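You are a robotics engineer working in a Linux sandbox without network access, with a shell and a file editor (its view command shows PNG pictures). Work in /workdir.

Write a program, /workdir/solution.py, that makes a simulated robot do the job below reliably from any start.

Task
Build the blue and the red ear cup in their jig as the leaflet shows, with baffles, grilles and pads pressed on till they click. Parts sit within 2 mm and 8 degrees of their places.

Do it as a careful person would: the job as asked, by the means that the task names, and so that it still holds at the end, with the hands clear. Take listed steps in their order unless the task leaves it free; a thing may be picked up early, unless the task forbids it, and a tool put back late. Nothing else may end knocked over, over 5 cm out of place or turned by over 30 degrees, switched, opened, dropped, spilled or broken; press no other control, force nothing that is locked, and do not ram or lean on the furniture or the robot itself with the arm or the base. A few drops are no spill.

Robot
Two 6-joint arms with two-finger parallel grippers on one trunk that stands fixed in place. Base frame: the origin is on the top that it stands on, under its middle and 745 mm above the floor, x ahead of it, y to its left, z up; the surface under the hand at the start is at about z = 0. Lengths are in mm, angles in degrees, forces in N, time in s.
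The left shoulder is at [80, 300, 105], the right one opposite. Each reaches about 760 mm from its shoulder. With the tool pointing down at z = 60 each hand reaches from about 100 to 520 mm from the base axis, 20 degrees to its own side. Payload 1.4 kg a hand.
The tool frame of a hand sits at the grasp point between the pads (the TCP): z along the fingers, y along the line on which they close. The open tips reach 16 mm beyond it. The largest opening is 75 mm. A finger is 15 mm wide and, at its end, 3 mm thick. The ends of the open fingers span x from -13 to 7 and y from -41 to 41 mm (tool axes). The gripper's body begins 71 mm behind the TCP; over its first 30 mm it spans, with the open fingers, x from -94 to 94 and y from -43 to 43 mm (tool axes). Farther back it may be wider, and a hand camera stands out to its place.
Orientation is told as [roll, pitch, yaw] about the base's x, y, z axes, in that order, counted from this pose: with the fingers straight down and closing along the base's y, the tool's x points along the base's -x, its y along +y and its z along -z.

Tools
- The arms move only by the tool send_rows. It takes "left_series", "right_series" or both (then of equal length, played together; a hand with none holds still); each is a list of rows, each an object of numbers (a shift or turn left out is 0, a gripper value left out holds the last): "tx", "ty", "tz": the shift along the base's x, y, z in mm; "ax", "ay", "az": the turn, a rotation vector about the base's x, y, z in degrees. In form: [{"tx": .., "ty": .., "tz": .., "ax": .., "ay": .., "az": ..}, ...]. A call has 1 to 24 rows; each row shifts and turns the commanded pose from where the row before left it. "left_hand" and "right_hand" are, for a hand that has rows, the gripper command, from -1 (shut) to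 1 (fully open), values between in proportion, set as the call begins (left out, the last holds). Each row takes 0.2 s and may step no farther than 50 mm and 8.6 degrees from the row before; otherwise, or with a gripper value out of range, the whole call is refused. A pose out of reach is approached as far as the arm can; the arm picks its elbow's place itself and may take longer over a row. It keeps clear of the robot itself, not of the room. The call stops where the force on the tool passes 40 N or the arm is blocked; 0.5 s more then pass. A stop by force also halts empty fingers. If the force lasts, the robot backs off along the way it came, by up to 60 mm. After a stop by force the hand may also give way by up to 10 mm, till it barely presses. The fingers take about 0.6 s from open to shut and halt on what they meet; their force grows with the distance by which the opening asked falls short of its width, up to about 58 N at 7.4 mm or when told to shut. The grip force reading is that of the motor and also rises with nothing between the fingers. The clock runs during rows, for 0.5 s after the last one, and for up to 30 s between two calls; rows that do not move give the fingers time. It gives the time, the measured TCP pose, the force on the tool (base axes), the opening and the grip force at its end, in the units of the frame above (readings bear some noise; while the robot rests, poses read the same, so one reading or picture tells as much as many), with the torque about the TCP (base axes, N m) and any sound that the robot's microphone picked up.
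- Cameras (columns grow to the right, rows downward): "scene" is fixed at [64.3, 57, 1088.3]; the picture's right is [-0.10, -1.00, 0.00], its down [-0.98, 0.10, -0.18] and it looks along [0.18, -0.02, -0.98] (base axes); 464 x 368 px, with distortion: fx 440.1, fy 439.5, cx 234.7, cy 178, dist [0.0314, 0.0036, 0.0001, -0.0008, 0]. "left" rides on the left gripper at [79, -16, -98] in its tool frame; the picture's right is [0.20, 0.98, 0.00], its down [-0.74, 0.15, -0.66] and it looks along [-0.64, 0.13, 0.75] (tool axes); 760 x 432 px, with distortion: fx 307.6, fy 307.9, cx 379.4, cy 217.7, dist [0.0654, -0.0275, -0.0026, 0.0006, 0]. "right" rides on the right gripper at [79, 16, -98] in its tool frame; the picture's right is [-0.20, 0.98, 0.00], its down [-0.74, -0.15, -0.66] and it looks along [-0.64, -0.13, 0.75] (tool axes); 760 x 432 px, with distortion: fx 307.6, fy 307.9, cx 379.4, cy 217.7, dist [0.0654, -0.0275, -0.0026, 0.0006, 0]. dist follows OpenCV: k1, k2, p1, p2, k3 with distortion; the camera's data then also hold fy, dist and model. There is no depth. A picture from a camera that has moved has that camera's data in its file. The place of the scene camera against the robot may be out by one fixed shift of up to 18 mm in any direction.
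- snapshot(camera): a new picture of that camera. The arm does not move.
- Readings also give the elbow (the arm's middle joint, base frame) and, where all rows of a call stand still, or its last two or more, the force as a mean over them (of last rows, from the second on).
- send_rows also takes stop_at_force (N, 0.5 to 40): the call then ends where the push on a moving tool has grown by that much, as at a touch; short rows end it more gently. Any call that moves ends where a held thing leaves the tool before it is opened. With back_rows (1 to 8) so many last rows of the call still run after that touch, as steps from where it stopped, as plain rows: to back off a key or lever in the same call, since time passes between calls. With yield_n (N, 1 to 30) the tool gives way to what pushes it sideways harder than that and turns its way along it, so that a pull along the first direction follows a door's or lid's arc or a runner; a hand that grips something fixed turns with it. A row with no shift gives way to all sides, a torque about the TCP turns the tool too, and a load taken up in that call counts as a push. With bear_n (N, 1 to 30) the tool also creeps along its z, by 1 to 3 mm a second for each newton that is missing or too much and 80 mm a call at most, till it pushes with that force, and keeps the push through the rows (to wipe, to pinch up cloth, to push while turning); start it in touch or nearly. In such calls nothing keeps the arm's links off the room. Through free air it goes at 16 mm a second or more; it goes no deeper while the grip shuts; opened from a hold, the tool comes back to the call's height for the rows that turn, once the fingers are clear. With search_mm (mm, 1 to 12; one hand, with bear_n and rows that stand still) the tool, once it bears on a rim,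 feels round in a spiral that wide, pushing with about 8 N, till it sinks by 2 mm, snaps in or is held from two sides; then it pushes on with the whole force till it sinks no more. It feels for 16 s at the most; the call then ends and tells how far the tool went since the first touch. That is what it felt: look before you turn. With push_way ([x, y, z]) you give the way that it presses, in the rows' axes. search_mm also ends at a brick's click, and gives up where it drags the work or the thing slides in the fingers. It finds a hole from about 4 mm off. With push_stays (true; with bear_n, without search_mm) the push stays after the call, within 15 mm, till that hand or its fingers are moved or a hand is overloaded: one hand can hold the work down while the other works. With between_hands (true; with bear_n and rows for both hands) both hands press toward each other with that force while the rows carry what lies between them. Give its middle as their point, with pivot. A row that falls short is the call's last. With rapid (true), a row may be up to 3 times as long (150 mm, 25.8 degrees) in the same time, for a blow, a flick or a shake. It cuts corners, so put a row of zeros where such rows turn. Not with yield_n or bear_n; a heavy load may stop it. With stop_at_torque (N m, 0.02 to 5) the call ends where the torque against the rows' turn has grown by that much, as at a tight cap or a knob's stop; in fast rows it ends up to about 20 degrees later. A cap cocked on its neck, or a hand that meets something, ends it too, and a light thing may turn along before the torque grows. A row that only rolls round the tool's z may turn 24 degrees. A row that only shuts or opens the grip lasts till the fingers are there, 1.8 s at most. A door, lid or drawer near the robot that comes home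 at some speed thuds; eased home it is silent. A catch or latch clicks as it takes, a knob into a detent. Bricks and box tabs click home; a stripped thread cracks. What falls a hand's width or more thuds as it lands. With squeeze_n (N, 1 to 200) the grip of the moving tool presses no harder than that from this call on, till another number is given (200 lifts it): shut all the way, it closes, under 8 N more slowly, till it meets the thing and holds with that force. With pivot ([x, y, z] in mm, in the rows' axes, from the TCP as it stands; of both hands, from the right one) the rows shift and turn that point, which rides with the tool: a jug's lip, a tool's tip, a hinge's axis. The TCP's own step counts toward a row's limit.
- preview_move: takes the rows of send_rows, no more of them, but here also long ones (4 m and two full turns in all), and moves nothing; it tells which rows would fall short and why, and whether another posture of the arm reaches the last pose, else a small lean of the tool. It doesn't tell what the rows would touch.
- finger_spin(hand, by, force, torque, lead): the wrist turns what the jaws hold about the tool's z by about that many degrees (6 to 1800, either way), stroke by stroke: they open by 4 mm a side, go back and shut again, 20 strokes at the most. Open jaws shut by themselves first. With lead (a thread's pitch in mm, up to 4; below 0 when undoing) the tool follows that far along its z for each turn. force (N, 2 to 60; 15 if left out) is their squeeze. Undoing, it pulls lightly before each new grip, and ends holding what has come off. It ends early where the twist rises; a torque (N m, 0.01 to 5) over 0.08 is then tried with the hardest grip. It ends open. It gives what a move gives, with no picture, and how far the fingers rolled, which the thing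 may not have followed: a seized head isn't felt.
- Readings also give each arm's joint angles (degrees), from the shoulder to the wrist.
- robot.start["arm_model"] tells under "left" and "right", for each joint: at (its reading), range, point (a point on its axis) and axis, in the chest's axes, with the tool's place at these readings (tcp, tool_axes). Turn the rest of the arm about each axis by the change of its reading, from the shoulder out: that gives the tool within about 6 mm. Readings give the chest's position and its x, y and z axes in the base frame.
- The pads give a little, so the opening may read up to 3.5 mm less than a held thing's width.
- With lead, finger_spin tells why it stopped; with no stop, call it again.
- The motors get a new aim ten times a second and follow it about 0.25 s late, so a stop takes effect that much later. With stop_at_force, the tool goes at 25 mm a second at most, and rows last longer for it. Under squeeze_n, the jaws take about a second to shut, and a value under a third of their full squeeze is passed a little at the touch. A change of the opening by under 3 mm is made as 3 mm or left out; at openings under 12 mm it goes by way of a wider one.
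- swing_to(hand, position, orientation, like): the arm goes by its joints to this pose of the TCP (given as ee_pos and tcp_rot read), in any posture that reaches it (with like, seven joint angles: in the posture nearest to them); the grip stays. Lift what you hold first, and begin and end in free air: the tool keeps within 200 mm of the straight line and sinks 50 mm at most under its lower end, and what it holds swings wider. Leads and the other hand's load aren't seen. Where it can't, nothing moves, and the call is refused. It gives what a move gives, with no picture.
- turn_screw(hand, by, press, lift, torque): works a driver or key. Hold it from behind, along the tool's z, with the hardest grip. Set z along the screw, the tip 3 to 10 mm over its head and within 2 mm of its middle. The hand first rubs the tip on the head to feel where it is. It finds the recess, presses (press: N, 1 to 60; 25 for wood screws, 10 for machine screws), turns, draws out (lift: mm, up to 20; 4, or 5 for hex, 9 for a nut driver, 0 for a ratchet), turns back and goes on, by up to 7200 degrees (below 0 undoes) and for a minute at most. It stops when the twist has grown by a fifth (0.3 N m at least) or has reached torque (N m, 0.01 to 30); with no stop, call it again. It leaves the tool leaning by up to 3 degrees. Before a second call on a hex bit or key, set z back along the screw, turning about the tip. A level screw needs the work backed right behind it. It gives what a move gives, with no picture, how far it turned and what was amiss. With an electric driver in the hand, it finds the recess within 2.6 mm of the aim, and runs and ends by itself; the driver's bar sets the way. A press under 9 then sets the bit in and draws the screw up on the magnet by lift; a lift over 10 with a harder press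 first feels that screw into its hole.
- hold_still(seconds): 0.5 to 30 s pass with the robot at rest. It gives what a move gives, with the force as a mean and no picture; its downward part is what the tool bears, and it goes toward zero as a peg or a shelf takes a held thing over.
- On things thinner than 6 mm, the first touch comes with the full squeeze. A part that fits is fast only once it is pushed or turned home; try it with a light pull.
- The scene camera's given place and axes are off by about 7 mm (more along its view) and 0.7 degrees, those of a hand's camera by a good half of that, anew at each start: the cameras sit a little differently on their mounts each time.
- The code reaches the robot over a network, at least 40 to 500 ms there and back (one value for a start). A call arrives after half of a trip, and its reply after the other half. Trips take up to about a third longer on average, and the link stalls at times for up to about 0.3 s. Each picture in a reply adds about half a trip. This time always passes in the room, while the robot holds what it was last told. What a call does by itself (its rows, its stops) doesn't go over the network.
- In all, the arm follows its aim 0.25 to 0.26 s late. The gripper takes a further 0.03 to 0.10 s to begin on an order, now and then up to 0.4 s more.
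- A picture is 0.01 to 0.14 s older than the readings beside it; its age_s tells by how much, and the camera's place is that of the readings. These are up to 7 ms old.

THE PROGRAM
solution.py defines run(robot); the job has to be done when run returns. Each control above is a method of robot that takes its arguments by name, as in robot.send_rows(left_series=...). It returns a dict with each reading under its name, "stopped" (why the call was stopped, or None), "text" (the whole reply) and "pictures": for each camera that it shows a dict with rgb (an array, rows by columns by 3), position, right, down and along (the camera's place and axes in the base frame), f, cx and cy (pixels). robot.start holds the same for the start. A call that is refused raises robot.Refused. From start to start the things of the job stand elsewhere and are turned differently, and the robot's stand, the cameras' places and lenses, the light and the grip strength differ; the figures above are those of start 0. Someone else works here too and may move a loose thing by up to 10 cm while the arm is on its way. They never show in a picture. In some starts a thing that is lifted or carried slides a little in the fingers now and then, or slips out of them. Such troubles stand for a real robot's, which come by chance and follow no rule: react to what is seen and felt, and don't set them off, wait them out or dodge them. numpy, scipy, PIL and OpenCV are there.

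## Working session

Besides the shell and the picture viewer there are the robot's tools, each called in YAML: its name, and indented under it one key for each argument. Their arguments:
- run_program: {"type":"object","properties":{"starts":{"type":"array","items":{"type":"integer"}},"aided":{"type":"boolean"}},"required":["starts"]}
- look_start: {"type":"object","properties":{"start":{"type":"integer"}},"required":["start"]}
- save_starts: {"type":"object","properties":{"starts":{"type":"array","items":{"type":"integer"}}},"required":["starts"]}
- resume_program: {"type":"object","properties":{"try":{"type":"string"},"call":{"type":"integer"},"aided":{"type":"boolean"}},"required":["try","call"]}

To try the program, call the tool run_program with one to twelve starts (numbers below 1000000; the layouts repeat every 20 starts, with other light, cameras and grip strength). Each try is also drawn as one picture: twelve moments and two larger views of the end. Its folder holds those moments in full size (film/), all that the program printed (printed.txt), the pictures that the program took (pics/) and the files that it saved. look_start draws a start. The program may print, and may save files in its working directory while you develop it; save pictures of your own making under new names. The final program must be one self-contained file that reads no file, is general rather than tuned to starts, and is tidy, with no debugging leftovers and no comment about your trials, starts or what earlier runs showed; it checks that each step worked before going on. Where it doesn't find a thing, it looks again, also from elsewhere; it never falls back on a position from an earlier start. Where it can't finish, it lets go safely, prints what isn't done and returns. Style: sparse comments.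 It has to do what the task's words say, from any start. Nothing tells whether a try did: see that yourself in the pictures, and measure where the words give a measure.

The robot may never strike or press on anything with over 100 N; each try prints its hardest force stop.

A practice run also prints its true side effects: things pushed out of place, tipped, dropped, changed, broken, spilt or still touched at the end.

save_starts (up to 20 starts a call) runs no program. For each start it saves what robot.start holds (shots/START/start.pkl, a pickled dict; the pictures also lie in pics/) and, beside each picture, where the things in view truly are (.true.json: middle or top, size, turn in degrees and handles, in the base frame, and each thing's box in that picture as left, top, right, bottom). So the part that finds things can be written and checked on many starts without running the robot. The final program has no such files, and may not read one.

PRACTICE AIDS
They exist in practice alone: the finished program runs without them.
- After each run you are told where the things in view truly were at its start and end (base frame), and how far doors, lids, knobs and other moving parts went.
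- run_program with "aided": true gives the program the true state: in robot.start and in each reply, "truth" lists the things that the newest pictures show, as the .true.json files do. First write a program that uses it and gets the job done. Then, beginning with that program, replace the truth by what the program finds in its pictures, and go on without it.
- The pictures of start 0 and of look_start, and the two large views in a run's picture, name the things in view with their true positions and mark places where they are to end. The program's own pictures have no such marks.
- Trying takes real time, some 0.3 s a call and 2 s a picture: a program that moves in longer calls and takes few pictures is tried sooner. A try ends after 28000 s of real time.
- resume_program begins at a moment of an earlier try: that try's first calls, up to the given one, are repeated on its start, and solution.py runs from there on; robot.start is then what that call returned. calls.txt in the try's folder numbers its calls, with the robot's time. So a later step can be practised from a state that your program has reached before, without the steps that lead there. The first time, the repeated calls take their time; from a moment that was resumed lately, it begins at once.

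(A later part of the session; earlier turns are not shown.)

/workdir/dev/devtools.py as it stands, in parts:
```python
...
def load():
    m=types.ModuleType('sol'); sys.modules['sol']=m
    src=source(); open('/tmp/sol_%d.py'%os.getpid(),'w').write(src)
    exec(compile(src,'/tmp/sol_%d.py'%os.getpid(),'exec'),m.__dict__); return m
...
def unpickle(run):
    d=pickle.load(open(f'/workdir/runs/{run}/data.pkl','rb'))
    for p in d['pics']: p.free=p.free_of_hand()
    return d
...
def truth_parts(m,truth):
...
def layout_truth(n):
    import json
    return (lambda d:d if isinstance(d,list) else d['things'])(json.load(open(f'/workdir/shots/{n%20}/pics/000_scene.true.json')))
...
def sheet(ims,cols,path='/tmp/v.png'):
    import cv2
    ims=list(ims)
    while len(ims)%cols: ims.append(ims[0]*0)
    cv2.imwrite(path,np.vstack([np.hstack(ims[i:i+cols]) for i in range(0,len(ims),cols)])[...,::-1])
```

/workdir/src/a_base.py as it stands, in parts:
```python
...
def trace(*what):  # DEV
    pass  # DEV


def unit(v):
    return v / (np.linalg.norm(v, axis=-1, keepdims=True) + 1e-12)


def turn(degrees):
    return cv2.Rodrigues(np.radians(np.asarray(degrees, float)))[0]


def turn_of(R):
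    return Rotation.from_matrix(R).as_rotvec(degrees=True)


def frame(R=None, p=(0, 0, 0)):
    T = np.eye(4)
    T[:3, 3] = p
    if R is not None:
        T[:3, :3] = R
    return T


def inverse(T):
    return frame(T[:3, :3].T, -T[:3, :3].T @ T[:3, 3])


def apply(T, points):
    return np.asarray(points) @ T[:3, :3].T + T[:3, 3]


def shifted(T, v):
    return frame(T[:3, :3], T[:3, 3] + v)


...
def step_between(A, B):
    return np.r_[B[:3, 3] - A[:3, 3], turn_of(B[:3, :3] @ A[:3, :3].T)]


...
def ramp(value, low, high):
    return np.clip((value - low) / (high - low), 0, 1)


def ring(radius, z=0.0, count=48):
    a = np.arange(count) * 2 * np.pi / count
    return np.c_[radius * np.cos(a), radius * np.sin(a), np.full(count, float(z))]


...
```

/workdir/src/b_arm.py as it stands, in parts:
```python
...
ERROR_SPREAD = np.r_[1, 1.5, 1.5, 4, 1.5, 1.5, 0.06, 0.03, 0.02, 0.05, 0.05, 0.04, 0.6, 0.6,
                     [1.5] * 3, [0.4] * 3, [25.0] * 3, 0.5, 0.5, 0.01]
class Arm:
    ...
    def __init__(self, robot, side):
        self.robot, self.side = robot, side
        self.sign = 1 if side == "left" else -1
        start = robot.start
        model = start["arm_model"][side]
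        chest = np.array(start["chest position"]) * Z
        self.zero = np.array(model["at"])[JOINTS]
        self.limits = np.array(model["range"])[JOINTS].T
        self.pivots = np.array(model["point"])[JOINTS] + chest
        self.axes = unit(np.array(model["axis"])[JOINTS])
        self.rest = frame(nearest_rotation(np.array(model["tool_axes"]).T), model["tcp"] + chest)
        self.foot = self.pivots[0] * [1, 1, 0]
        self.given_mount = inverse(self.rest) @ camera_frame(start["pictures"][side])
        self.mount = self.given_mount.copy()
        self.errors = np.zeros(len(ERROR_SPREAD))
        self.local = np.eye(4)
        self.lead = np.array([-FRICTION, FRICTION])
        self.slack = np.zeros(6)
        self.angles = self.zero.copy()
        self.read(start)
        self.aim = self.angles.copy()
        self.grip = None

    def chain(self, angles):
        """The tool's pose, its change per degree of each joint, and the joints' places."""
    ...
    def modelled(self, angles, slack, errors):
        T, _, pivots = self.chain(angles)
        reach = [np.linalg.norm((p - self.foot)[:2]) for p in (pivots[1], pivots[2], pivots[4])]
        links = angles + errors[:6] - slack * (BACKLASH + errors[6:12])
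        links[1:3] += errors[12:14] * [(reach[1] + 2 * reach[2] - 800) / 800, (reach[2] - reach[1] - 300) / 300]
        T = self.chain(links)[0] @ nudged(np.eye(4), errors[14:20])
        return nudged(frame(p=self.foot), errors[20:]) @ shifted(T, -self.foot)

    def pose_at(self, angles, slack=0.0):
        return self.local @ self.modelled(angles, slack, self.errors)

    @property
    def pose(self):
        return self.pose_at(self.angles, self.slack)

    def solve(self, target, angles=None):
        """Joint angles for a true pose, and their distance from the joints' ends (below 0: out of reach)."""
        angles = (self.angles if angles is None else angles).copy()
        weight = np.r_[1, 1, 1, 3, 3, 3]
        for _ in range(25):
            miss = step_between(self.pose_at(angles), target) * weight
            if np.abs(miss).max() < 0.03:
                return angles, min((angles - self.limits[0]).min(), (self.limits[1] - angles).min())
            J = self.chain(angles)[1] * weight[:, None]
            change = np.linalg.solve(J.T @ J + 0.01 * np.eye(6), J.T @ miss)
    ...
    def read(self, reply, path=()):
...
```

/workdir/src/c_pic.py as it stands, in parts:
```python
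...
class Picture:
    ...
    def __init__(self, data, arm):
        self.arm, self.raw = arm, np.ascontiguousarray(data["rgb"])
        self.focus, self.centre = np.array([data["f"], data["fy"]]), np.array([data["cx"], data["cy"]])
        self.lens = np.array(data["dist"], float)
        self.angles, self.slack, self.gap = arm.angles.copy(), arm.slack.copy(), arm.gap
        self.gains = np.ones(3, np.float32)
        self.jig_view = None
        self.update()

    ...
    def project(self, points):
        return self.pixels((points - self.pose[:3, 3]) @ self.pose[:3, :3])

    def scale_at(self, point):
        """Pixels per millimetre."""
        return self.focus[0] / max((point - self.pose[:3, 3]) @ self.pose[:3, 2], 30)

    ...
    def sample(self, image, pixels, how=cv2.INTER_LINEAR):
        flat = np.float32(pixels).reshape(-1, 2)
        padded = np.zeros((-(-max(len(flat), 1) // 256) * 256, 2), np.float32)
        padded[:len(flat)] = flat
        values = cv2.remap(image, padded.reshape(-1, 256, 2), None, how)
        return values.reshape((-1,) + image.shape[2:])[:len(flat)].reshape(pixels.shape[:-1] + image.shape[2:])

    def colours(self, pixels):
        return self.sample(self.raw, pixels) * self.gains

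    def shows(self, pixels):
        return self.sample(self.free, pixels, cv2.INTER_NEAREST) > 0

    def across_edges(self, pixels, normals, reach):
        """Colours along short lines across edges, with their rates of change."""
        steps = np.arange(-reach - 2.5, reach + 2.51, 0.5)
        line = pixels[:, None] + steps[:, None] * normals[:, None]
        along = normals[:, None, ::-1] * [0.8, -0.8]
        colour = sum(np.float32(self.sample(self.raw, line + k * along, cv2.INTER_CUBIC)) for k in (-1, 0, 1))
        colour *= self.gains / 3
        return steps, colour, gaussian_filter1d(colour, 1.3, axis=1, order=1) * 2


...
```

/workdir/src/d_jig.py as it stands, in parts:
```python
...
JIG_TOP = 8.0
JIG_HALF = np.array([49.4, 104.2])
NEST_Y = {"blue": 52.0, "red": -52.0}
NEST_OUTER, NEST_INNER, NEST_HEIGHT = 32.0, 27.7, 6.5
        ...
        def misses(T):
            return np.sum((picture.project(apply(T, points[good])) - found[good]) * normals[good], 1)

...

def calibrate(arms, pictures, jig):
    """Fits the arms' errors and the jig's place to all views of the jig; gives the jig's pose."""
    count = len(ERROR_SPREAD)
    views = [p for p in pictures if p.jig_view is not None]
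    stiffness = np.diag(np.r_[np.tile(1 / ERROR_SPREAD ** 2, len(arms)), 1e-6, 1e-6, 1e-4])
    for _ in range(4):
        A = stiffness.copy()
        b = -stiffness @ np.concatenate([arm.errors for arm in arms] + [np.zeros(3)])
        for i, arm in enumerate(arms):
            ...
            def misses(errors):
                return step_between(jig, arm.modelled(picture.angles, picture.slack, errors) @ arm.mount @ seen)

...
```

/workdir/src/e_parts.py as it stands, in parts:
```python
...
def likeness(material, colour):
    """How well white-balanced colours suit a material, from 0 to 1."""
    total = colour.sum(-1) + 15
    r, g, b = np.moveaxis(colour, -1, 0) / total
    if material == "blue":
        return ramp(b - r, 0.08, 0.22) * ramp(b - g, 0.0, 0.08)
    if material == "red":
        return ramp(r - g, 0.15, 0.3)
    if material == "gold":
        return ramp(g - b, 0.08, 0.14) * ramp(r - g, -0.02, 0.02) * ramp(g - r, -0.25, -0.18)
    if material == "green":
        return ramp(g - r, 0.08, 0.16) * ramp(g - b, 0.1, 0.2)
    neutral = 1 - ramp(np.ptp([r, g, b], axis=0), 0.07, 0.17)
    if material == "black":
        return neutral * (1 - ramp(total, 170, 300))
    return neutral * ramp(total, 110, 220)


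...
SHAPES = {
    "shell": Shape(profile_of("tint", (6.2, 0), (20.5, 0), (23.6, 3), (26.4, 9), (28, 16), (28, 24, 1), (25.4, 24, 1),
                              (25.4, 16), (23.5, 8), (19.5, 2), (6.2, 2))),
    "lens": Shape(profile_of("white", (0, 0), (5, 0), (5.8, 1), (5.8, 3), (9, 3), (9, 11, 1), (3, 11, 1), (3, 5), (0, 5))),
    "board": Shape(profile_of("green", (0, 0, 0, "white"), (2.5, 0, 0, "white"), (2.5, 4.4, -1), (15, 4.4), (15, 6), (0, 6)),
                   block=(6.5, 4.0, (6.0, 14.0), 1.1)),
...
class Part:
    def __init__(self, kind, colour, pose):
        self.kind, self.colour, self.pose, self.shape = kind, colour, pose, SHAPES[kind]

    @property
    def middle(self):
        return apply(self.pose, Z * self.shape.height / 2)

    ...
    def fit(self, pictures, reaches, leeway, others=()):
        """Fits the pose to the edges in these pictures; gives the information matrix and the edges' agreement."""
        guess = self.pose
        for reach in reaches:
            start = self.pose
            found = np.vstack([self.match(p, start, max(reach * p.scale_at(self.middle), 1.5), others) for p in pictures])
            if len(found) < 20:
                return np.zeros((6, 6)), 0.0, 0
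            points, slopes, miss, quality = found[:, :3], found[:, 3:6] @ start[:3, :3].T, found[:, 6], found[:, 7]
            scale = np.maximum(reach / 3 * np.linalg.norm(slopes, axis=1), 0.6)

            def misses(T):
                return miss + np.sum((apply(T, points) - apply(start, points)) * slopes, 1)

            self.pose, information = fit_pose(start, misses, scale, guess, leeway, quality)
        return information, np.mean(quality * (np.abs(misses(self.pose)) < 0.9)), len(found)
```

```bash
cd /workdir; cat > src/f_find.py <<'E'
# ---------------------------------------------------------------- finding things

CELL = 2.0
TABLE_HALF, TABLE_DEPTH = 605.0, 445.0  # the top's extent, from the jig's middle
BOARD_TOP, POST_TOP = 6.0, 19.0
LEAFLET_HALF, LEAFLET_SLOPE, LEAFLET_TOP = 210.0, 2.75, 270.0
MAIN_MATERIAL = {"lens": "white", "board": "green", "driver": "gold", "grille": "grey", "pad": "black"}


def disc(radius, hole=-1.0):
    steps = np.arange(-int(radius / CELL) - 1, int(radius / CELL) + 2) * CELL
    distance = np.hypot(steps[:, None], steps)
    return np.float32((distance <= radius) & (distance > hole))


def mean_over(layer, mask):
    return cv2.filter2D(np.float32(layer), -1, mask / mask.sum(), borderType=cv2.BORDER_CONSTANT)


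class Plan:
    """Pictures laid onto a level: how much each cell looks like each material."""

    def __init__(self, pictures, low, high, z, materials):
        xs, ys = np.arange(low[0], high[0], CELL), np.arange(low[1], high[1], CELL)
        self.cells = np.stack(np.broadcast_arrays(xs[:, None], ys, z), -1)
        self.mean, self.most = ({m: np.zeros(self.cells.shape[:2], np.float32) for m in materials} for _ in range(2))
        self.weight = np.zeros(self.cells.shape[:2], np.float32)
        for picture in pictures:
            rays = np.float32(self.cells - picture.pose[:3, 3])
            lengths = np.linalg.norm(rays, axis=-1)
            near = (rays @ np.float32(picture.pose[:3, 2]) > 0.5 * lengths) & (rays[..., 2] < -0.38 * lengths)
            pixels = picture.project(self.cells[near])
            shown = picture.shows(pixels)
            near[near] = shown
            colours = picture.colours(pixels[shown])
            weight = (250 * rays[near, 2] / lengths[near] ** 2) ** 2
            self.weight[near] += weight
            for material in materials:
                value = (picture.sample(picture.roughness(), pixels[shown]) * likeness("white", colours)
                         if material == "rough" else likeness(material, colours))
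                self.mean[material][near] += weight * value
                self.most[material][near] = np.maximum(self.most[material][near], value)
        for material in materials:
            self.mean[material] /= self.weight + 1e-3

    def peaks(self, score, apart, count):
        score, found = score.copy(), []
        while len(found) < count and score.max() > 0.06:
            place = self.cells[np.unravel_index(np.argmax(score), score.shape)]
            found.append(place)
            score[np.linalg.norm(self.cells - place, axis=-1) < apart] = 0
        return found


class Ground:
    """Heights of the top and of all that stands fixed on it."""

    def __init__(self, jig, pictures=()):
        self.low, high = np.array([-140.0, jig[1, 3] - 720]), np.array([860, jig[1, 3] + 720])
        plan = Plan(pictures, self.low, high, BOARD_TOP, ("mat", "wood"))
        self.cells = plan.cells
        x, y = plan.cells[..., 0], plan.cells[..., 1]
        u, v = np.moveaxis(apply(inverse(jig), plan.cells)[..., :2], -1, 0)
        self.mat, wood = (mean_over(plan.most[m], disc(3)) > 0.6 for m in ("mat", "wood"))
        self.wood = wood & ~self.mat & (u < 170)
        self.plate = (np.abs(u) < JIG_HALF[0] + 1) & (np.abs(v) < JIG_HALF[1] + 1)
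        self.level = np.float32(np.where(self.plate, JIG_TOP, BOARD_TOP * self.wood))
        self.fixed = self.level.copy()
        from_nest = np.hypot(u, np.abs(v) - NEST_Y["blue"])
        self.fixed[(from_nest > NEST_INNER - 2) & (from_nest < NEST_OUTER + 1)] = JIG_TOP + NEST_HEIGHT
        self.unknown = ~(self.mat | wood | self.plate) & (plan.weight > 0)
        self.fixed[~self.mat & (u > 240) & (np.abs(v) > 340)] = 110
        self.fixed[np.hypot(x, np.abs(y) - 300) < 150] += 8 * (x < 100)[np.hypot(x, np.abs(y) - 300) < 150]
        self.fixed[np.hypot(x - 60, np.abs(y) - 300) < 45] = 60
        self.fixed[np.hypot(x, y) < 58] = 50
        self.fixed[np.hypot(x, y) < 30] = 900
        self.fixed[(np.abs(v) > TABLE_HALF - 12) | (u > TABLE_DEPTH - 12)] = 900
        if pictures:
            self.add_leaflet(u > 110)

    def add_leaflet(self, beyond):
        """Finds the foot of the standing leaflet, a long straight edge beyond the jig."""
        steps = np.arange(-15, 16) * CELL, np.arange(-125, 126) * CELL
        window = np.stack(np.broadcast_arrays(steps[0][:, None], steps[1], 0), -1)
        covered, best = np.float32(~self.mat & ~self.wood & beyond), (0, None)
        for yaw in np.arange(-12, 12.1, 1.5):
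            u, v = np.moveaxis(apply(frame(turn(-Z * yaw)), window)[..., :2], -1, 0)
            inside = (u > 0) & (u < 8) & (np.abs(v) < LEAFLET_HALF)
            outside = (u > -14) & (u < 8) & (np.abs(v) < LEAFLET_HALF + 30) & ~inside
            score = mean_over(covered, np.float32(inside)) - mean_over(covered, np.float32(outside))
            score[self.cells[..., 0] > 660] = 0
            place = np.unravel_index(np.argmax(score), score.shape)
            if score[place] > best[0]:
                best = score[place], frame(turn(Z * yaw), self.cells[place])
        trace("leaflet", best[0], best[1][:3, 3], turn_of(best[1][:3, :3]))  # DEV
        u, v = np.moveaxis(apply(inverse(best[1]), self.cells)[..., :2], -1, 0)
        under = (u > -4) & (np.abs(v) < LEAFLET_HALF + 8)
        self.fixed[under] = np.maximum(self.fixed, np.minimum(20 + LEAFLET_SLOPE * u, LEAFLET_TOP))[under]

    def at(self, layer, points):
        index = np.clip(np.rint((np.asarray(points)[..., :2] - self.low) / CELL).astype(int), 0, np.array(layer.shape) - 1)
        return layer[index[..., 0], index[..., 1]]


def good_views(pictures, middle, radius, count):
    """The pictures that show a place best, from sides that differ."""
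    rated = []
    for picture in pictures:
        ray = unit(picture.pose[:3, 3] - middle)
        if ray[2] > 0.4 and -ray @ picture.pose[:3, 2] > 0.55:
            shown = picture.shows(picture.project(middle + ring(radius + 3, 0, 12))).mean()
            if shown > 0.6:
                rated.append([shown ** 3 * picture.scale_at(middle) * ray[2], ray, picture])
    chosen = []
    while rated and len(chosen) < count:
        _, ray, picture = rated.pop(int(np.argmax([r[0] for r in rated])))
        chosen.append(picture)
        for other in rated:
            other[0] *= 1 - 0.6 * ramp(other[1] @ ray, 0.7, 1.0)
    return chosen


def likely_axes(kind, level_only):
    """Ways in which a part may lie."""
    if level_only:
        return [turn(Z * yaw) for yaw in ((0, 45, 90, 135) if kind == "board" else (0,))]
    tilts = {"lens": (45, 90, 135, 180), "driver": (25,), "board": (20,)}.get(kind, (15,))
    return [turn(turn(Z * way) @ X * tilt) @ R for tilt in tilts for way in range(0, 360 if tilt < 180 else 1, 60)
            for R in likely_axes(kind, True)[::2]]


def fit_at(kind, colour, place, pictures, ground, others):
    """The best fit of a part about a place, with its agreement."""
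    shape = SHAPES[kind]
    views = good_views(pictures, place, shape.radius, 5)
    level = ground.at(ground.level, place + ring(shape.radius / 2, 0, 8)).max()
    others = [p for p in others if np.linalg.norm(p.middle - place) < 75]
    tried = []

    def attempt(R, middle, lift=0.0):
        part = Part(kind, colour, frame(R, middle - R[:, 2] * shape.height / 2))
        part.pose[2, 3] += level + lift - part.lowest
        part.fit(views[:3], (6, 3.5), [10, 10, 3, 6, 6, 20], others)
        part.agreement = part.fit(views[:3], (2,), [5, 5, 3, 8, 8, 10], others)[1]
        tried.append(part)

    if not views:
        return None
    for lift in {"baffle": (8, 0), "grille": (6, 0)}.get(kind, (1,)):
        for R in likely_axes(kind, True):
            attempt(R, place, lift)
    best = max(tried, key=lambda p: p.agreement)
    if best.agreement < 0.6 or kind in ("lens", "board"):
        for R in likely_axes(kind, False):
            attempt(R, best.middle if best.agreement > 0.35 else place)
    tried = sorted(tried, key=lambda p: -p.agreement)[:4]
    for part in tried:
        part.agreement = part.fit(views, (2.5, 1.5, 1.5), [5, 5, 4, 10, 10, 10], others)[1]
        part.agreement *= 1 - ramp(abs(part.lowest - level - 3), 7, 16)
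    return max(tried, key=lambda p: p.agreement)


def find_parts(wanted, pictures, ground, known, low, high):
    """Looks for the wanted (kind, colour) pairs in a window of the top; the known parts are left out."""
    plans = [Plan(pictures, low, high, z, materials) for z, materials in (
        (11, ("white", "green", "gold", "black", "rough")), (19, ("blue", "red")))]
    found = []
    for kind, colour in sorted(set(wanted), key=lambda w: ("baffle shell pad driver grille board lens".split().index(w[0]), w[1])):
        plan, radius = plans[colour is not None], SHAPES[kind].radius
        free = ground.at(ground.fixed, plan.cells) < 30
        for part in known + found:
            free &= np.linalg.norm((plan.cells - part.middle)[..., :2], axis=-1) > part.shape.radius + 1
        layer = plan.mean[colour or MAIN_MATERIAL[kind].replace("grey", "white")] * free
        on_plate = ground.at(ground.plate, plan.cells)
        if kind in ("lens", "grille"):
            layer = np.where(on_plate, plan.mean["rough"] * free * (ground.at(ground.fixed, plan.cells) < JIG_TOP + 1), layer)
        hole = {"pad": 13, "board": 7}.get(kind, -1)
        score = free * (mean_over(layer, disc(radius, hole)) - 0.6 * mean_over(layer, disc(radius + 14, radius + 5)))
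        count, fits = wanted.count((kind, colour)), []
        for place in plan.peaks(score, radius + 5, count + 4):
            if sum(p.agreement > 0.62 for p in fits) >= count:
                break
            part = fit_at(kind, colour, place, pictures, ground, known + found)
            trace("fit", kind, colour, place, round(score[tuple(np.argwhere((plan.cells == place).all(-1))[0])], 2), part and (round(part.agreement, 2), part.middle.round(1), round(part.tilt)))  # DEV
            if part is not None and part.agreement > 0.3:
                fits.append(part)
        for part in sorted(fits, key=lambda p: -p.agreement):
            if count and all(np.linalg.norm(part.middle - p.middle) > 0.7 * max(radius, p.shape.radius) for p in known + found):
                found.append(part)
                count -= 1
    return found


E
python3 - <<'E'
s=open('/workdir/src/e_parts.py').read()
s=s.replace('''    neutral = 1 -''','''    if material == "mat":
        return ramp(g - r, 0.05, 0.1) * ramp(g - b, 0.02, 0.06)
    if material == "wood":
        return ramp(g - b, 0.03, 0.05) * (r > g) * (r - g < 0.07) * (g - b < 0.11) * ramp(total, 170, 230)
    neutral = 1 -''')
s=s.replace('''    @property
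    def tilt(self):''','''    @property
    def lowest(self):
        return apply(self.pose, self.shape.rims[:, :3])[:, 2].min()

    @property
    def tilt(self):''')
s=s.replace("self.kind, self.colour, self.pose, self.shape = kind, colour, pose, SHAPES[kind]","self.kind, self.colour, self.pose, self.shape = kind, colour, pose, SHAPES[kind]\n        self.agreement = 0.0")
s=s.replace("np.mean(quality * (np.abs(misses(self.pose)) < 0.9))","np.mean(quality * (np.abs(misses(self.pose)) < 1.1))")
s=s.replace("ramp(g - r, 0.08, 0.16) * ramp(g - b, 0.1, 0.2)","ramp(g - r, 0.08, 0.16) * ramp(g - b, 0.135, 0.19)")
open('/workdir/src/e_parts.py','w').write(s)
s=open('/workdir/src/c_pic.py').read()
s=s.replace("        self.gains = np.ones(3, np.float32)\n","")
s=s.replace("* self.gains\n","* self.arm.gains\n").replace("colour *= self.gains / 3","colour *= self.arm.gains / 3")
s=s.replace('''    def shows(self''','''    def roughness(self):
        grey = cv2.GaussianBlur(np.float32(self.raw).mean(-1), (0, 0), 0.8)
        return ramp(np.hypot(*np.gradient(grey)) / (grey + 20), 0.01, 0.05)

    def shows(self''')
open('/workdir/src/c_pic.py','w').write(s)
s=open('/workdir/src/b_arm.py').read()
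s=s.replace("        self.errors = np.zeros(len(ERROR_SPREAD))\n","        self.errors = np.zeros(len(ERROR_SPREAD))\n        self.gains = np.ones(3, np.float32)\n")
open('/workdir/src/b_arm.py','w').write(s)
s=open('/workdir/src/d_jig.py').read()
s=s.replace('''def calibrate(''','''def balance_colours(arm, pictures, jig):
    """Scales the camera's colours so that the jig's plate looks a light grey."""
    plate = apply(jig, np.stack(np.broadcast_arrays(np.arange(-30, 46, 5.0)[:, None], np.arange(-100, 101, 5), 0), -1))
    seen = []
    for picture in pictures:
        pixels = picture.project(plate)
        seen.append(picture.sample(picture.raw, pixels)[picture.shows(pixels)] + 1.0)
    seen = np.vstack(seen)
    clear = seen[seen.max(1) < 250]
    arm.gains = np.float32(190 / np.median(seen[:, 1]) / np.median(clear / clear[:, 1:2], 0))


def calibrate(''')
open('/workdir/src/d_jig.py','w').write(s)
E
cat > dev/t7.py <<'E'
import sys; sys.path.insert(0,'/workdir/dev')
import devtools as D, numpy as np, cv2, time
np.set_printoptions(precision=1,suppress=True,linewidth=220)
m=D.load(); ims=[]; verbose='-v' in sys.argv
for run in [a for a in sys.argv[1:] if a[0]!='-']:
    d=D.unpickle(run); b=d['bench']; P=d['pics']; n=int(run.split('start')[1]); L=[]
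    m.trace=lambda *a: L.append(a)
    for arm in b.arms:
        arm.gains=np.ones(3,np.float32); m.balance_colours(arm,[p for p in P if p.arm is arm and p.jig_view is not None],b.jig)
    t0=time.time(); g=m.Ground(b.jig,P); t1=time.time()
    wanted=[(k,c if k in('shell','baffle') else None) for k in m.SHAPES for c in('blue','red')]
    found=m.find_parts(wanted,P,g,[],(50,b.jig[1,3]-600),(720,b.jig[1,3]+600)); print(run,'times %.0f %.0f'%(t1-t0,time.time()-t1),len(found),L[0])
    if verbose:
        for a in L: print('   ',*a)
    T=D.truth_parts(m,D.layout_truth(n))
    for p in found:
        t=min([t for t in T if t.kind==p.kind],key=lambda t:np.linalg.norm(t.t['centre']-p.middle)); e=p.middle-t.t['centre']
        bad=np.linalg.norm(e)>4 or abs(p.tilt-t.t['tilt'])>8
        print('  BAD' if bad else '     ',p.kind,'%.2f'%p.agreement,e,round(p.tilt),t.t['tilt'],p.middle if bad else '',end='\n' if bad else '')
    print()
    im=cv2.applyColorMap(np.uint8(np.clip(np.sqrt(g.fixed)*20,0,255)),cv2.COLORMAP_JET); im[g.unknown&(g.fixed<30)]=255
    ims.append(im[::-1,::-1])
D.sheet(ims,2)
E
python3 dev/t7.py 011_start0 012_start35 -v
```

```text
011_start0 times 2 24 14 ('leaflet', np.float32(0.9469043), array([514. ,  22.3,   6. ]), array([0., 0., 6.]))
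    leaflet 0.9469043 [514.   22.3   6. ] [0. 0. 6.]
    fit baffle blue [370.  328.3  19. ] 0.89 (np.float64(0.41), array([369.6, 327.3,  17.9]), 1)
    fit baffle blue [398.  160.3  19. ] 0.87 (np.float64(0.34), array([397.2, 159. ,  14.7]), 23)
    fit baffle blue [416.  188.3  19. ] 0.26 (np.float64(0.14), array([414.7, 185.8,   7.4]), 8)
    fit baffle blue [432.  158.3  19. ] 0.2 (np.float64(0.1), array([435. , 158.2,  14.5]), 14)
    fit baffle blue [400.  342.3  19. ] 0.19 (np.float64(0.09), array([401.2, 342.1,  14.7]), 17)
    fit baffle red [ 414.  -359.7   19. ] 0.88 (np.float64(0.32), array([ 413.2, -360.2,   19.9]), 4)
    fit baffle red [ 530.  -365.7   19. ] 0.77 (np.float64(0.3), array([ 533. , -365. ,    9.8]), 17)
    fit baffle red [ 544.  -395.7   19. ] 0.23 (np.float64(0.18), array([ 545.6, -393.3,    9.9]), 22)
    fit baffle red [ 444.  -373.7   19. ] 0.21 (np.float64(0.1), array([ 446.1, -373.5,   15.8]), 18)
    fit baffle red [ 520.  -333.7   19. ] 0.19 (np.float64(0.08), array([ 517.4, -332.9,   10. ]), 14)
    fit shell blue [398.  160.3  19. ] 0.87 (np.float64(0.57), array([394.2, 161.4,  18.4]), 3)
    fit shell blue [416.  188.3  19. ] 0.26 (np.float64(0.08), array([416.1, 187.8,  23.2]), 16)
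    fit shell blue [432.  158.3  19. ] 0.2 (np.float64(0.09), array([433.1, 157.7,  22.3]), 19)
    fit shell blue [380.  188.3  19. ] 0.19 (np.float64(0.12), array([380.9, 185.2,  21.6]), 18)
    fit shell blue [384.  130.3  19. ] 0.18 (np.float64(0.09), array([383.1, 132.3,  24.5]), 16)
    fit shell red [ 530.  -365.7   19. ] 0.77 (np.float64(0.6), array([ 538.4, -367.3,   13.7]), 2)
    fit shell red [ 544.  -395.7   19. ] 0.23 (np.float64(0.11), array([ 541. , -394.8,   18.4]), 15)
    fit shell red [ 520.  -333.7   19. ] 0.19 (np.float64(0.15), array([ 523.4, -333.7,   14.2]), 18)
    fit shell red [ 558.  -347.7   19. ] 0.17 (np.float64(0.12), array([ 556.9, -347.9,   17.6]), 15)
    fit shell red [252.  -73.7  19. ] 0.13 (np.float64(0.06), array([251.7, -75.7,  20.1]), 6)
    fit pad None [ 418.  -107.7   11. ] 0.88 (np.float64(0.54), array([ 418.8, -107.1,    8.8]), 2)
    fit pad None [434.   50.3  11. ] 0.88 (np.float64(0.48), array([432.9,  50.1,   9.9]), 3)
    fit pad None [  90.  -365.7   11. ] 0.6 (np.float64(0.2), array([  87.5, -363.6,    9.7]), 5)
    fit pad None [  82.  -233.7   11. ] 0.44 (np.float64(0.22), array([  81.6, -230.7,   15.5]), 18)
    fit pad None [ 76.  370.3  11. ] 0.34 (np.float64(0.08), array([ 76.3, 369.2,  13.8]), 22)
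    fit pad None [  92.  -331.7   11. ] 0.31 (np.float64(0.23), array([  89.8, -329.3,   12.7]), 15)
    fit driver None [426.  -23.7  11. ] 0.79 (np.float64(0.35), array([423.5, -24.6,   8.8]), 2)
    fit driver None [196.  258.3  11. ] 0.57 (np.float64(0.39), array([195.6, 256.3,   7.9]), 1)
    fit driver None [ 662.  -579.7   11. ] 0.4 (np.float64(0.06), array([ 661.1, -578.9,   10.1]), 23)
    fit driver None [ 614.  -405.7   11. ] 0.26 (np.float64(0.02), array([ 617.9, -401.2,    7.3]), 2)
    fit driver None [ 612.  -525.7   11. ] 0.25 (np.float64(0.01), array([ 612.7, -525.2,   10.6]), 26)
    fit driver None [ 638.  -571.7   11. ] 0.23 (np.float64(0.03), array([ 633.4, -574.6,    9.1]), 27)
    fit grille None [  72.  -229.7   11. ] 0.71 (np.float64(0.2), array([  70.9, -229.6,   12.1]), 15)
    fit grille None [ 64.  228.3  11. ] 0.68 (np.float64(0.18), array([ 58.5, 223.9,   3. ]), 5)
    fit grille None [  74.  -377.7   11. ] 0.56 (np.float64(0.13), array([  70.3, -380.4,    3.5]), 4)
    fit grille None [ 382.  -257.7   11. ] 0.53 (np.float64(0.82), array([ 381.4, -257.9,   10. ]), 4)
    fit grille None [304.  264.3  11. ] 0.53 (np.float64(0.7), array([302.8, 263.6,  11.6]), 4)
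    fit board None [ 428.  -181.7   11. ] 0.69 (np.float64(0.76), array([ 426.5, -181. ,   14.4]), 2)
    fit board None [432.  306.3  11. ] 0.62 (np.float64(0.67), array([434.5, 306.5,   9.1]), 3)
    fit lens None [ 454.  -233.7   11. ] 0.8 (np.float64(0.63), array([ 454.3, -233.3,    9.4]), 41)
    fit lens None [ 58.  242.3  11. ] 0.7 (np.float64(0.23), array([ 59.5, 240.6,  12. ]), 133)
    fit lens None [ 58.  210.3  11. ] 0.7 (np.float64(0.25), array([ 54.1, 209.2,   6. ]), 138)
    fit lens None [  58.  -239.7   11. ] 0.67 (np.float64(0.21), array([  56.4, -241.6,    4.9]), 51)
    fit lens None [ 58.  384.3  11. ] 0.66 (np.float64(0.24), array([ 59.4, 380.1,   7.4]), 49)
    fit lens None [512.   12.3  11. ] 0.64 (np.float64(0.42), array([515.7,  11.4,   7.8]), 44)
  BAD baffle 0.41 [-29.4  17.3  -0.1] 1 0 [369.6 327.3  17.9]
  BAD baffle 0.32 [14.2 19.8  1.9] 4 0 [ 413.2 -360.2   19.9]
  BAD shell 0.57 [-18.8  19.4   0.4] 3 0 [394.2 161.4  18.4]
  BAD shell 0.60 [14.4 27.7  1.7] 2 0 [ 538.4 -367.3   13.7]
  BAD pad 0.54 [-1.2 20.9  0.8] 2 0 [ 418.8 -107.1    8.8]
  BAD pad 0.48 [-12.1  22.1   1.9] 3 0 [432.9  50.1   9.9]
  BAD driver 0.39 [-24.4   7.3   1.9] 1 0 [195.6 256.3   7.9]
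  BAD driver 0.35 [-7.5 21.4  2.8] 2 0 [423.5 -24.6   8.8]
  BAD grille 0.82 [ 8.4 18.1  0. ] 4 0 [ 381.4 -257.9   10. ]
  BAD grille 0.70 [-25.2  13.6   0.6] 4 4 [302.8 263.6  11.6]
  BAD board 0.76 [ 3.5 22.   1.4] 2 0 [ 426.5 -181.    14.4]
  BAD board 0.67 [-28.5  21.5   2.1] 3 0 [434.5 306.5   9.1]
  BAD lens 0.63 [ 6.3 22.7  1.4] 41 43 [ 454.3 -233.3    9.4]
  BAD lens 0.42 [209.7  47.4  -5.2] 44 0 [515.7  11.4   7.8]

012_start35 times 1 25 12 ('leaflet', np.float32(0.953996), array([516. ,  35.4,   6. ]), array([ 0. ,  0. , -1.5]))
    leaflet 0.953996 [516.   35.4   6. ] [ 0.   0.  -1.5]
    fit baffle blue [400.  409.4  19. ] 0.9 (np.float64(0.34), array([399.4, 410.7,  16.9]), 2)
    fit baffle blue [282.  179.4  19. ] 0.87 (np.float64(0.46), array([282.3, 179.6,  17.8]), 13)
    fit baffle blue [312.  193.4  19. ] 0.22 (np.float64(0.08), array([310.2, 191.6,   9.6]), 3)
    fit baffle blue [430.  423.4  19. ] 0.2 (np.float64(0.11), array([430.6, 423.6,  16.6]), 16)
    fit baffle blue [386.  379.4  19. ] 0.18 (np.float64(0.08), array([390.7, 380.5,  17.5]), 20)
    fit baffle red [438.   43.4  19. ] 0.9 (np.float64(0.45), array([439.6,  42.8,  12.6]), 22)
    fit baffle red [ 398.  -280.6   19. ] 0.89 (np.float64(0.25), array([ 397.7, -278.8,   19.4]), 0)
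    fit baffle red [408.   29.4  19. ] 0.24 (np.float64(0.09), array([405.7,  27.1,  13. ]), 3)
    fit baffle red [468.   29.4  19. ] 0.23 (np.float64(0.11), array([466.9,  31.5,   3.8]), 4)
    fit baffle red [ 428.  -294.6   19. ] 0.2 (np.float64(0.13), array([ 427.2, -295.1,   16.3]), 18)
    fit shell blue [400.  409.4  19. ] 0.9 (np.float64(0.25), array([398.9, 409.5,  10.2]), 1)
    fit shell blue [430.  423.4  19. ] 0.2 (np.float64(0.05), array([433.1, 425.3,  22. ]), 22)
    fit shell blue [386.  379.4  19. ] 0.18 (np.float64(0.12), array([386.9, 382.8,  20. ]), 14)
    fit shell blue [402.  443.4  19. ] 0.17 (np.float64(0.04), array([404.4, 445.2,  21.8]), 15)
    fit shell blue [366.  407.4  19. ] 0.17 (np.float64(0.09), array([366.4, 406.2,  23. ]), 12)
    fit shell red [ 398.  -280.6   19. ] 0.89 (np.float64(0.3), array([ 397.6, -278.7,   11.3]), 1)
    fit shell red [ 428.  -294.6   19. ] 0.2 (np.float64(0.07), array([ 429.3, -296.6,   21.1]), 18)
    fit shell red [ 370.  -262.6   19. ] 0.19 (np.float64(0.11), array([ 373.4, -263.6,   22.1]), 15)
    fit shell red [ 412.  -250.6   19. ] 0.18 (np.float64(0.09), array([ 412.7, -250.8,   21.9]), 17)
    fit shell red [ 370.  -298.6   19. ] 0.17 (np.float64(0.08), array([ 370.8, -298.5,   22.6]), 16)
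    fit pad None [ 462.  -188.6   11. ] 0.9 (np.float64(0.51), array([ 461. , -188.9,   11.6]), 5)
    fit pad None [360.  319.4  11. ] 0.85 (np.float64(0.76), array([358.2, 318.9,  14.4]), 2)
    fit pad None [  80.  -342.6   11. ] 0.46 None
    fit pad None [ 80.  367.4  11. ] 0.38 (np.float64(0.14), array([ 80.2, 363.2,  14.9]), 14)
    fit pad None [  80.  -238.6   11. ] 0.27 (np.float64(0.16), array([  79.1, -238.9,   14.3]), 15)
    fit pad None [  76.  -376.6   11. ] 0.27 None
    fit driver None [300.  107.4  11. ] 0.67 (np.float64(0.61), array([296.6, 105.2,  14.3]), 0)
    fit driver None [290.  -50.6  11. ] 0.51 (np.float64(0.3), array([288.9, -52.3,  13.7]), 20)
    fit driver None [ 578.  -454.6   11. ] 0.23 (np.float64(0.03), array([ 578.3, -458.9,   11.1]), 24)
    fit driver None [ 590.  -334.6   11. ] 0.21 (np.float64(0.03), array([ 592. , -330.5,   10.5]), 26)
    fit driver None [ 582.  -428.6   11. ] 0.19 (np.float64(0.03), array([ 583.4, -425. ,   10.2]), 24)
    fit driver None [ 584.  -398.6   11. ] 0.18 (np.float64(0.02), array([ 586.5, -399. ,    7. ]), 2)
    fit grille None [ 74.  231.4  11. ] 0.74 (np.float64(0.24), array([ 72.5, 233.7,   8.8]), 11)
    fit grille None [  74.  -230.6   11. ] 0.74 (np.float64(0.27), array([  73.2, -228.3,    6.9]), 13)
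    fit grille None [ 76.  373.4  11. ] 0.7 (np.float64(0.21), array([ 73.8, 373.5,   8. ]), 18)
    fit grille None [ 76.  203.4  11. ] 0.61 (np.float64(0.24), array([ 72.4, 208.2,   8.6]), 18)
    fit grille None [322.  421.4  11. ] 0.61 (np.float64(0.53), array([319.3, 418.6,  14.9]), 16)
    fit grille None [ 320.  -294.6   11. ] 0.58 (np.float64(0.61), array([ 318.9, -295.3,   10.7]), 3)
    fit board None [418.  129.4  11. ] 0.56 (np.float64(0.61), array([419.8, 131. ,   8.9]), 1)
    fit board None [464.  -34.6  11. ] 0.52 (np.float64(0.61), array([466.1, -35.6,   9.5]), 3)
    fit board None [338.  597.4  11. ] 0.38 (np.float64(0.01), array([338.9, 598.3,   7.3]), 19)
    fit board None [182.  591.4  11. ] 0.37 (np.float64(0.01), array([181.8, 592.4,   7.4]), 20)
    fit board None [ 568.  -404.6   11. ] 0.37 (np.float64(0.08), array([ 570.4, -406.8,    8.4]), 4)
    fit board None [568.  473.4  11. ] 0.35 (np.float64(0.06), array([572.2, 473.3,   5.4]), 18)
    fit lens None [358.   35.4  11. ] 0.91 (np.float64(0.84), array([355.9,  36.3,  10.8]), 93)
    fit lens None [348.  -58.6  11. ] 0.88 (np.float64(0.57), array([349.3, -59.1,   5.5]), 3)
    fit lens None [ 508.  -160.6   11. ] 0.7 (np.float64(0.31), array([ 508.8, -162. ,   10.3]), 42)
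    fit lens None [ 58.  241.4  11. ] 0.7 (np.float64(0.24), array([ 59.6, 240.6,   8.8]), 44)
    fit lens None [508.  -98.6  11. ] 0.7 (np.float64(0.46), array([512.3, -98.7,   9.9]), 135)
    fit lens None [510.  -18.6  11. ] 0.69 (np.float64(0.56), array([516.3, -19.9,  10.3]), 143)
  BAD baffle 0.46 [-116.7 -230.4   -0.2] 13 0 [282.3 179.6  17.8]
  BAD baffle 0.45 [ 40.6 322.8  -5.4] 22 0 [439.6  42.8  12.6]
  BAD shell 0.30 [ -41.4 -322.7   -0.7] 1 0 [ 397.6 -278.7   11.3]
      pad 0.76 [ 0.2 -2.1  0.4] 2 0       pad 0.51 [-1.  -0.9 -0.4] 5 7       driver 0.61 [-0.4 -1.8  0.3] 0 0   BAD grille 0.61 [   1.9 -710.3   -5.3] 3 0 [ 318.9 -295.3   10.7]
  BAD grille 0.53 [ 2.3  3.6 -1.1] 16 0 [319.3 418.6  14.9]
  BAD board 0.61 [-2.9 -1.6  2.5] 3 0 [466.1 -35.6   9.5]
      board 0.61 [-1.2 -1.   1.9] 1 0       lens 0.84 [-1.1 -1.7  1.8] 93 90       lens 0.57 [-0.7 -1.1  0.5] 3 0 
```

View /tmp/v.png

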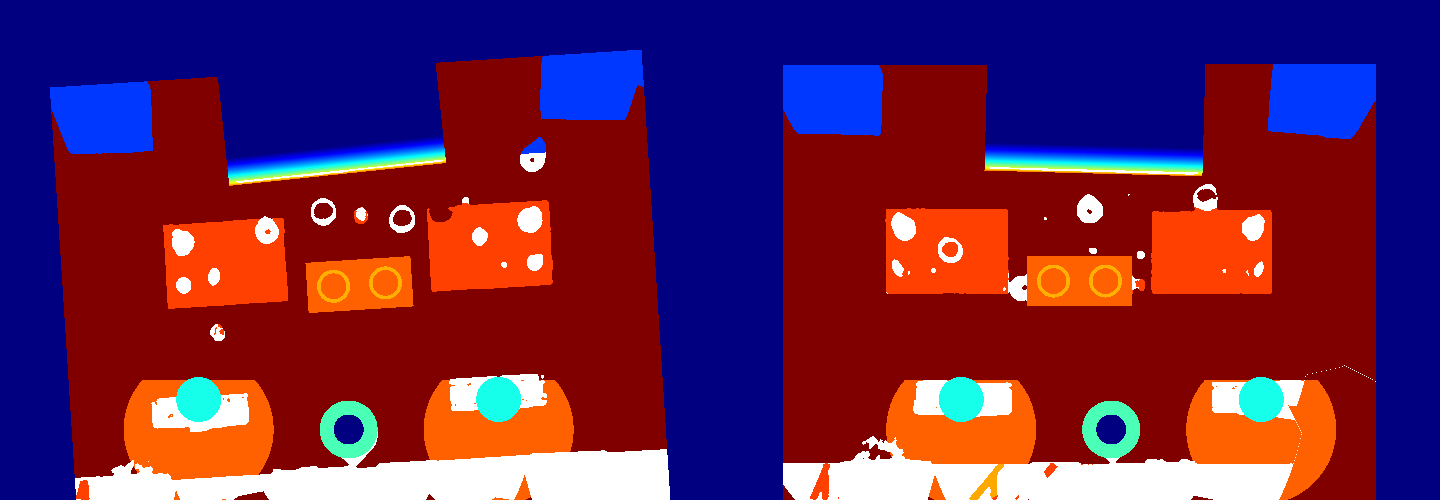

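```bash
cd /workdir; cat > dev/marks.py <<'E'
import sys; sys.path.insert(0,'/workdir/dev')
import devtools as D, numpy as np, time, copy, pickle
m=D.load()
for run in sys.argv[1:]:
    d=D.unpickle(run); b=d['bench']; P=d['pics']
    for arm in b.arms: arm.gains=np.ones(3,np.float32)
    b.jig=m.calibrate(b.arms,P,b.jig)
    for arm in b.arms: m.balance_colours(arm,[p for p in P if p.arm is arm and p.jig_view is not None],b.jig)
    parts=D.truth_parts(m,D.layout_truth(int(run.split('start')[1]))); res=[]
    for ip,part in enumerate(parts):
        if part.t['tilt']>0: continue
        for p in P:
            px=p.project(m.apply(part.pose,m.ring(part.shape.radius+5,5,12))); ray=m.unit(p.pose[:3,3]-part.middle)
            if not p.shows(px).all() or p.scale_at(part.middle)<.9 or ray[2]<.42 or -ray@p.pose[:3,2]<.6: continue
            best=None
            for dv in [(0,0),(4,0),(-4,0),(0,4),(0,-4)]:
                q=copy.copy(part); q.pose=m.shifted(part.pose,[*dv,0])
                info,share,n=q.fit([p],(4,3,2,1,1),[20,20,1,.5,.5,5])
                if best is None or share>best[0]: best=(share,q,info,n)
                if share>.7: break
            share,q,info,n=best
            res.append((ip,p.index,share,m.inverse(p.pose)@q.pose))
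    pickle.dump((b,parts,res,P),open(f'/tmp/marks_{run}.pkl','wb')); print(run,len(res),sum(r[2]>.5 for r in res))
E
(python3 dev/marks.py 011_start0 012_start35 012_start23 & python3 dev/marks.py 012_start21 012_start22 012_start26; wait)
cat > dev/t4.py <<'E'
import sys; sys.path.insert(0,'/workdir/dev')
import devtools as D, numpy as np, pickle
from scipy.optimize import least_squares
np.set_printoptions(precision=2,suppress=True,linewidth=220)
m=D.load()
for run in sys.argv[1:]:
  b,parts,res,P=pickle.load(open(f'/tmp/marks_{run}.pkl','rb')); res=[r for r in res if r[2]>.55]
  for arm in b.arms:
    V=[p for p in P if p.jig_view is not None and p.arm is arm]; R=[r for r in res if P[r[1]].arm is arm]
    base=np.r_[m.ERROR_SPREAD[:14],[3]*3,[.4]*3,[30]*3,1.5,1.5,.01]
    def f(x,spr,raw=False):
        jig=m.frame(m.turn([x[30],x[31],x[28]]),(297+x[26],b.jig[1,3]+x[27],8+x[32])); C={}
        def cam(p):
            if p.index not in C:
                T,J,pv=arm.chain(p.angles); com=m.apply(T,[-40,0,-120.])
                tq=np.einsum('ij,ij->i',J[3:].T,np.cross(com-pv,-m.Z))/100
                q=p.angles+np.r_[0,0,0,x[33]*tq[3],x[34]*tq[4],0]+x[35:41]*(p.angles-arm.zero)/60
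                C[p.index]=arm.modelled(q,p.slack,x[:26])@arm.mount
            return C[p.index]
        E=[];F=[]
        for p in V:
            seen,info=p.jig_view; s=seen.copy(); s[:3,3]*=1+x[29]/100
            e=m.step_between(jig,cam(p)@s)
            W=np.linalg.inv(np.linalg.inv(info)+np.diag([.1]*3+[.01]*3))
            E.append(e if raw else np.linalg.cholesky(W).T@e)
        for ip,i,share,seen in R:
            c=cam(P[i]); a=m.apply(m.inverse(c),parts[ip].middle); s=m.apply(seen,m.Z*parts[ip].shape.height/2)
            F.append((a[:2]/a[2]-s[:2]/s[2])*a[2])
        return (np.array(E),np.array(F)) if raw else np.r_[np.ravel(E),np.ravel(F)/.6,x/spr]
    for name,ex in (('jigfree',[2,1,1,2]+[.001]*8),('+sag,slope',[2,1,1,2,1,1]+[1]*6)):
        spr=np.r_[base,10,10,2,ex]
        r=least_squares(f,np.zeros(41),args=(spr,),loss='soft_l1',f_scale=2,x_scale=spr,max_nfev=8); x=r.x; E,F=f(x,spr,True)
        print(run[4:],arm.side[0],name,'cost %.0f'%(2*r.cost),len(R),np.sqrt((F**2).mean(0)),'off',x[:6],'sag',x[12:14],'toolz',x[16:17],'tilt',x[23:25],'scale,jigtilt,z',x[29:33],x[33:] if ex[-1]>.1 else '')
E
(python3 dev/t4.py 011_start0 012_start35 012_start23 > /tmp/o1 & python3 dev/t4.py 012_start21 012_start22 012_start26 >/tmp/o2; wait); cat /tmp/o1 /tmp/o2
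```

```text
011_start0 121 117
012_start35 79 74
012_start23 57 52
012_start21 76 75
012_start22 103 103
012_start26 87 82
start0 l jigfree cost 337 52 [0.85 1.25] off [ 0.38  0.51  0.56  5.09 -0.97 -0.32] sag [0.16 0.14] toolz [-1.77] tilt [ 0.65 -0.84] scale,jigtilt,z [-0.3  -0.07  0.31  0.  ] 
start0 l +sag,slope cost 219 52 [0.7 0.9] off [ 0.44  0.39  0.63  4.99 -0.82 -0.29] sag [0.07 0.06] toolz [-0.94] tilt [ 0.55 -0.71] scale,jigtilt,z [-0.18 -0.04  0.24  0.03] [ 0.77  0.05 -0.01  0.06 -0.14 -0.56 -0.03  0.09]
start0 r jigfree cost 366 62 [1.13 0.99] off [ 0.04  0.1  -0.34 -2.23 -0.41  0.63] sag [0.09 0.03] toolz [-0.23] tilt [-0.31 -0.22] scale,jigtilt,z [0.07 0.04 0.09 0.08] 
start0 r +sag,slope cost 337 62 [1.1  0.87] off [ 0.02 -0.03 -0.28 -2.13 -0.38  0.65] sag [0.04 0.02] toolz [-0.11] tilt [-0.25 -0.2 ] scale,jigtilt,z [0.08 0.04 0.05 0.07] [ 0.09 -0.    0.1   0.11 -0.15 -0.09  0.01  0.06]
start35 l jigfree cost 118 42 [0.8  0.46] off [ 0.33 -0.04  0.36  0.87  0.61  1.94] sag [0.15 0.37] toolz [-4.26] tilt [0.19 0.1 ] scale,jigtilt,z [0.37 0.14 0.51 0.11] 
start35 l +sag,slope cost 121 42 [0.9  0.45] off [ 0.42  0.05 -0.26  1.25  0.66  1.98] sag [0.07 0.13] toolz [-1.24] tilt [0.28 0.17] scale,jigtilt,z [0.4  0.16 0.55 0.13] [ 0.63  0.1  -0.17  0.22  0.16 -0.07 -0.08 -0.01]
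start35 r jigfree cost 779 30 [2.83 1.61] off [-0.31  0.19  0.21  1.11 -0.21  1.18] sag [0.03 0.02] toolz [-0.17] tilt [-0.23 -0.12] scale,jigtilt,z [0.08 0.05 0.04 0.02] 
start35 r +sag,slope cost 728 30 [2.73 1.51] off [-0.27  0.2   0.19  1.   -0.22  1.15] sag [0.03 0.02] toolz [-0.15] tilt [-0.25 -0.11] scale,jigtilt,z [0.07 0.06 0.04 0.01] [ 0.12  0.   -0.21  0.03 -0.   -0.14 -0.   -0.12]
start23 l jigfree cost 104 34 [0.62 0.43] off [ 0.13  0.7   0.4   0.18  0.19 -1.24] sag [0.31 0.38] toolz [-3.12] tilt [ 0.09 -1.16] scale,jigtilt,z [ 0.02 -0.1   0.19 -0.33] 
start23 l +sag,slope cost 94 34 [0.61 0.38] off [ 0.21  0.36  0.22  0.47  0.27 -1.2 ] sag [0.12 0.1 ] toolz [-0.6] tilt [ 0.15 -1.07] scale,jigtilt,z [-0.02 -0.1   0.16 -0.17] [ 0.48  0.02 -0.02  0.24 -0.05 -0.45 -0.04 -0.11]
start23 r jigfree cost 83 16 [0.72 0.51] off [ 0.86  0.55  0.88  3.73  1.84 -3.39] sag [0.11 0.03] toolz [-1.4] tilt [-0.5  -1.12] scale,jigtilt,z [ 0.32  0.08  0.1  -0.39] 
start23 r +sag,slope cost 146 16 [1.   1.08] off [ 0.86  0.09  0.64  4.33  1.84 -3.33] sag [ 0.05 -0.01] toolz [-0.18] tilt [-0.55 -1.17] scale,jigtilt,z [ 0.24  0.1   0.1  -0.18] [ 0.12  0.03  0.19  0.12 -0.02 -0.1  -0.06  0.14]
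start21 l jigfree cost 676 39 [1.42 2.08] off [-0.29  0.52  0.64  5.06 -1.5   1.57] sag [0.07 0.05] toolz [-0.34] tilt [ 0.69 -0.35] scale,jigtilt,z [ 0.06 -0.05  0.04  0.06] 
start21 l +sag,slope cost 772 39 [1.84 2.06] off [-0.23  0.5   0.6   4.79 -0.92  0.98] sag [0.05 0.02] toolz [-0.13] tilt [0.42 0.04] scale,jigtilt,z [ 0.05 -0.07 -0.03  0.03] [ 0.11  0.02 -0.44  0.07 -0.14 -0.07 -0.01 -0.02]
start21 r jigfree cost 157 34 [0.91 0.9 ] off [ 0.2   0.08  0.03 -2.04  0.64  2.9 ] sag [0.08 0.04] toolz [-0.42] tilt [-0.21 -0.32] scale,jigtilt,z [-0.15 -0.01  0.2  -0.16] 
start21 r +sag,slope cost 145 34 [0.93 0.79] off [ 0.17  0.    0.   -1.95  0.64  2.88] sag [0.04 0.03] toolz [-0.24] tilt [-0.2  -0.33] scale,jigtilt,z [-0.16 -0.01  0.19 -0.15] [ 0.13  0.    0.02  0.12 -0.06 -0.3   0.03 -0.05]
start22 l jigfree cost 527 45 [1.72 1.18] off [ 0.5   0.22  0.32  2.55 -0.08 -1.4 ] sag [0.03 0.01] toolz [-0.14] tilt [ 0.27 -0.19] scale,jigtilt,z [ 0.07 -0.01  0.03 -0.01] 
start22 l +sag,slope cost 537 45 [1.78 1.15] off [ 0.48  0.2   0.33  2.62 -0.07 -1.38] sag [0.03 0.01] toolz [-0.13] tilt [ 0.24 -0.19] scale,jigtilt,z [ 0.07 -0.    0.03 -0.01] [ 0.08  0.02  0.08  0.05 -0.05 -0.07 -0.01  0.02]
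start22 r jigfree cost 88 56 [0.48 0.43] off [ 0.26  0.3   0.18  0.19 -0.02  0.94] sag [0.26 0.57] toolz [-5.94] tilt [ 0.05 -0.92] scale,jigtilt,z [ 0.05  0.11  0.02 -0.12] 
start22 r +sag,slope cost 81 56 [0.47 0.4 ] off [ 0.27  0.3   0.21  0.17 -0.01  0.93] sag [-0.1   0.22] toolz [-2.36] tilt [ 0.03 -0.89] scale,jigtilt,z [-0.01  0.08  0.06  0.04] [ 0.59 -0.3  -0.05  0.27 -0.09 -0.14  0.13 -0.07]
start26 l jigfree cost 199 40 [0.9  0.86] off [-0.35  0.38  0.11  1.69 -1.54  2.18] sag [0.04 0.32] toolz [-2.28] tilt [ 0.36 -0.97] scale,jigtilt,z [-0.15 -0.03  0.07  0.18] 
start26 l +sag,slope cost 178 40 [0.88 0.82] off [-0.34  0.28 -0.07  1.98 -1.44  2.2 ] sag [0.05 0.19] toolz [-0.83] tilt [ 0.24 -0.97] scale,jigtilt,z [-0.1   0.02  0.08  0.16] [ 0.65  0.03  0.06  0.04 -0.06 -0.24  0.02 -0.08]
start26 r jigfree cost 169 42 [0.8  0.83] off [ 0.71  0.19  0.27 -1.58  2.37 -1.11] sag [0.34 0.47] toolz [-3.84] tilt [ 0.35 -0.64] scale,jigtilt,z [ 0.06  0.06  0.22 -0.4 ] 
start26 r +sag,slope cost 200 42 [0.88 1.03] off [ 0.89  0.06  0.58 -1.98  2.14 -0.93] sag [0.12 0.1 ] toolz [-0.59] tilt [ 0.29 -0.76] scale,jigtilt,z [ 0.11  0.07  0.25 -0.16] [ 0.19  0.03  0.11  0.32 -0.2  -0.59 -0.06 -0.14]
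```

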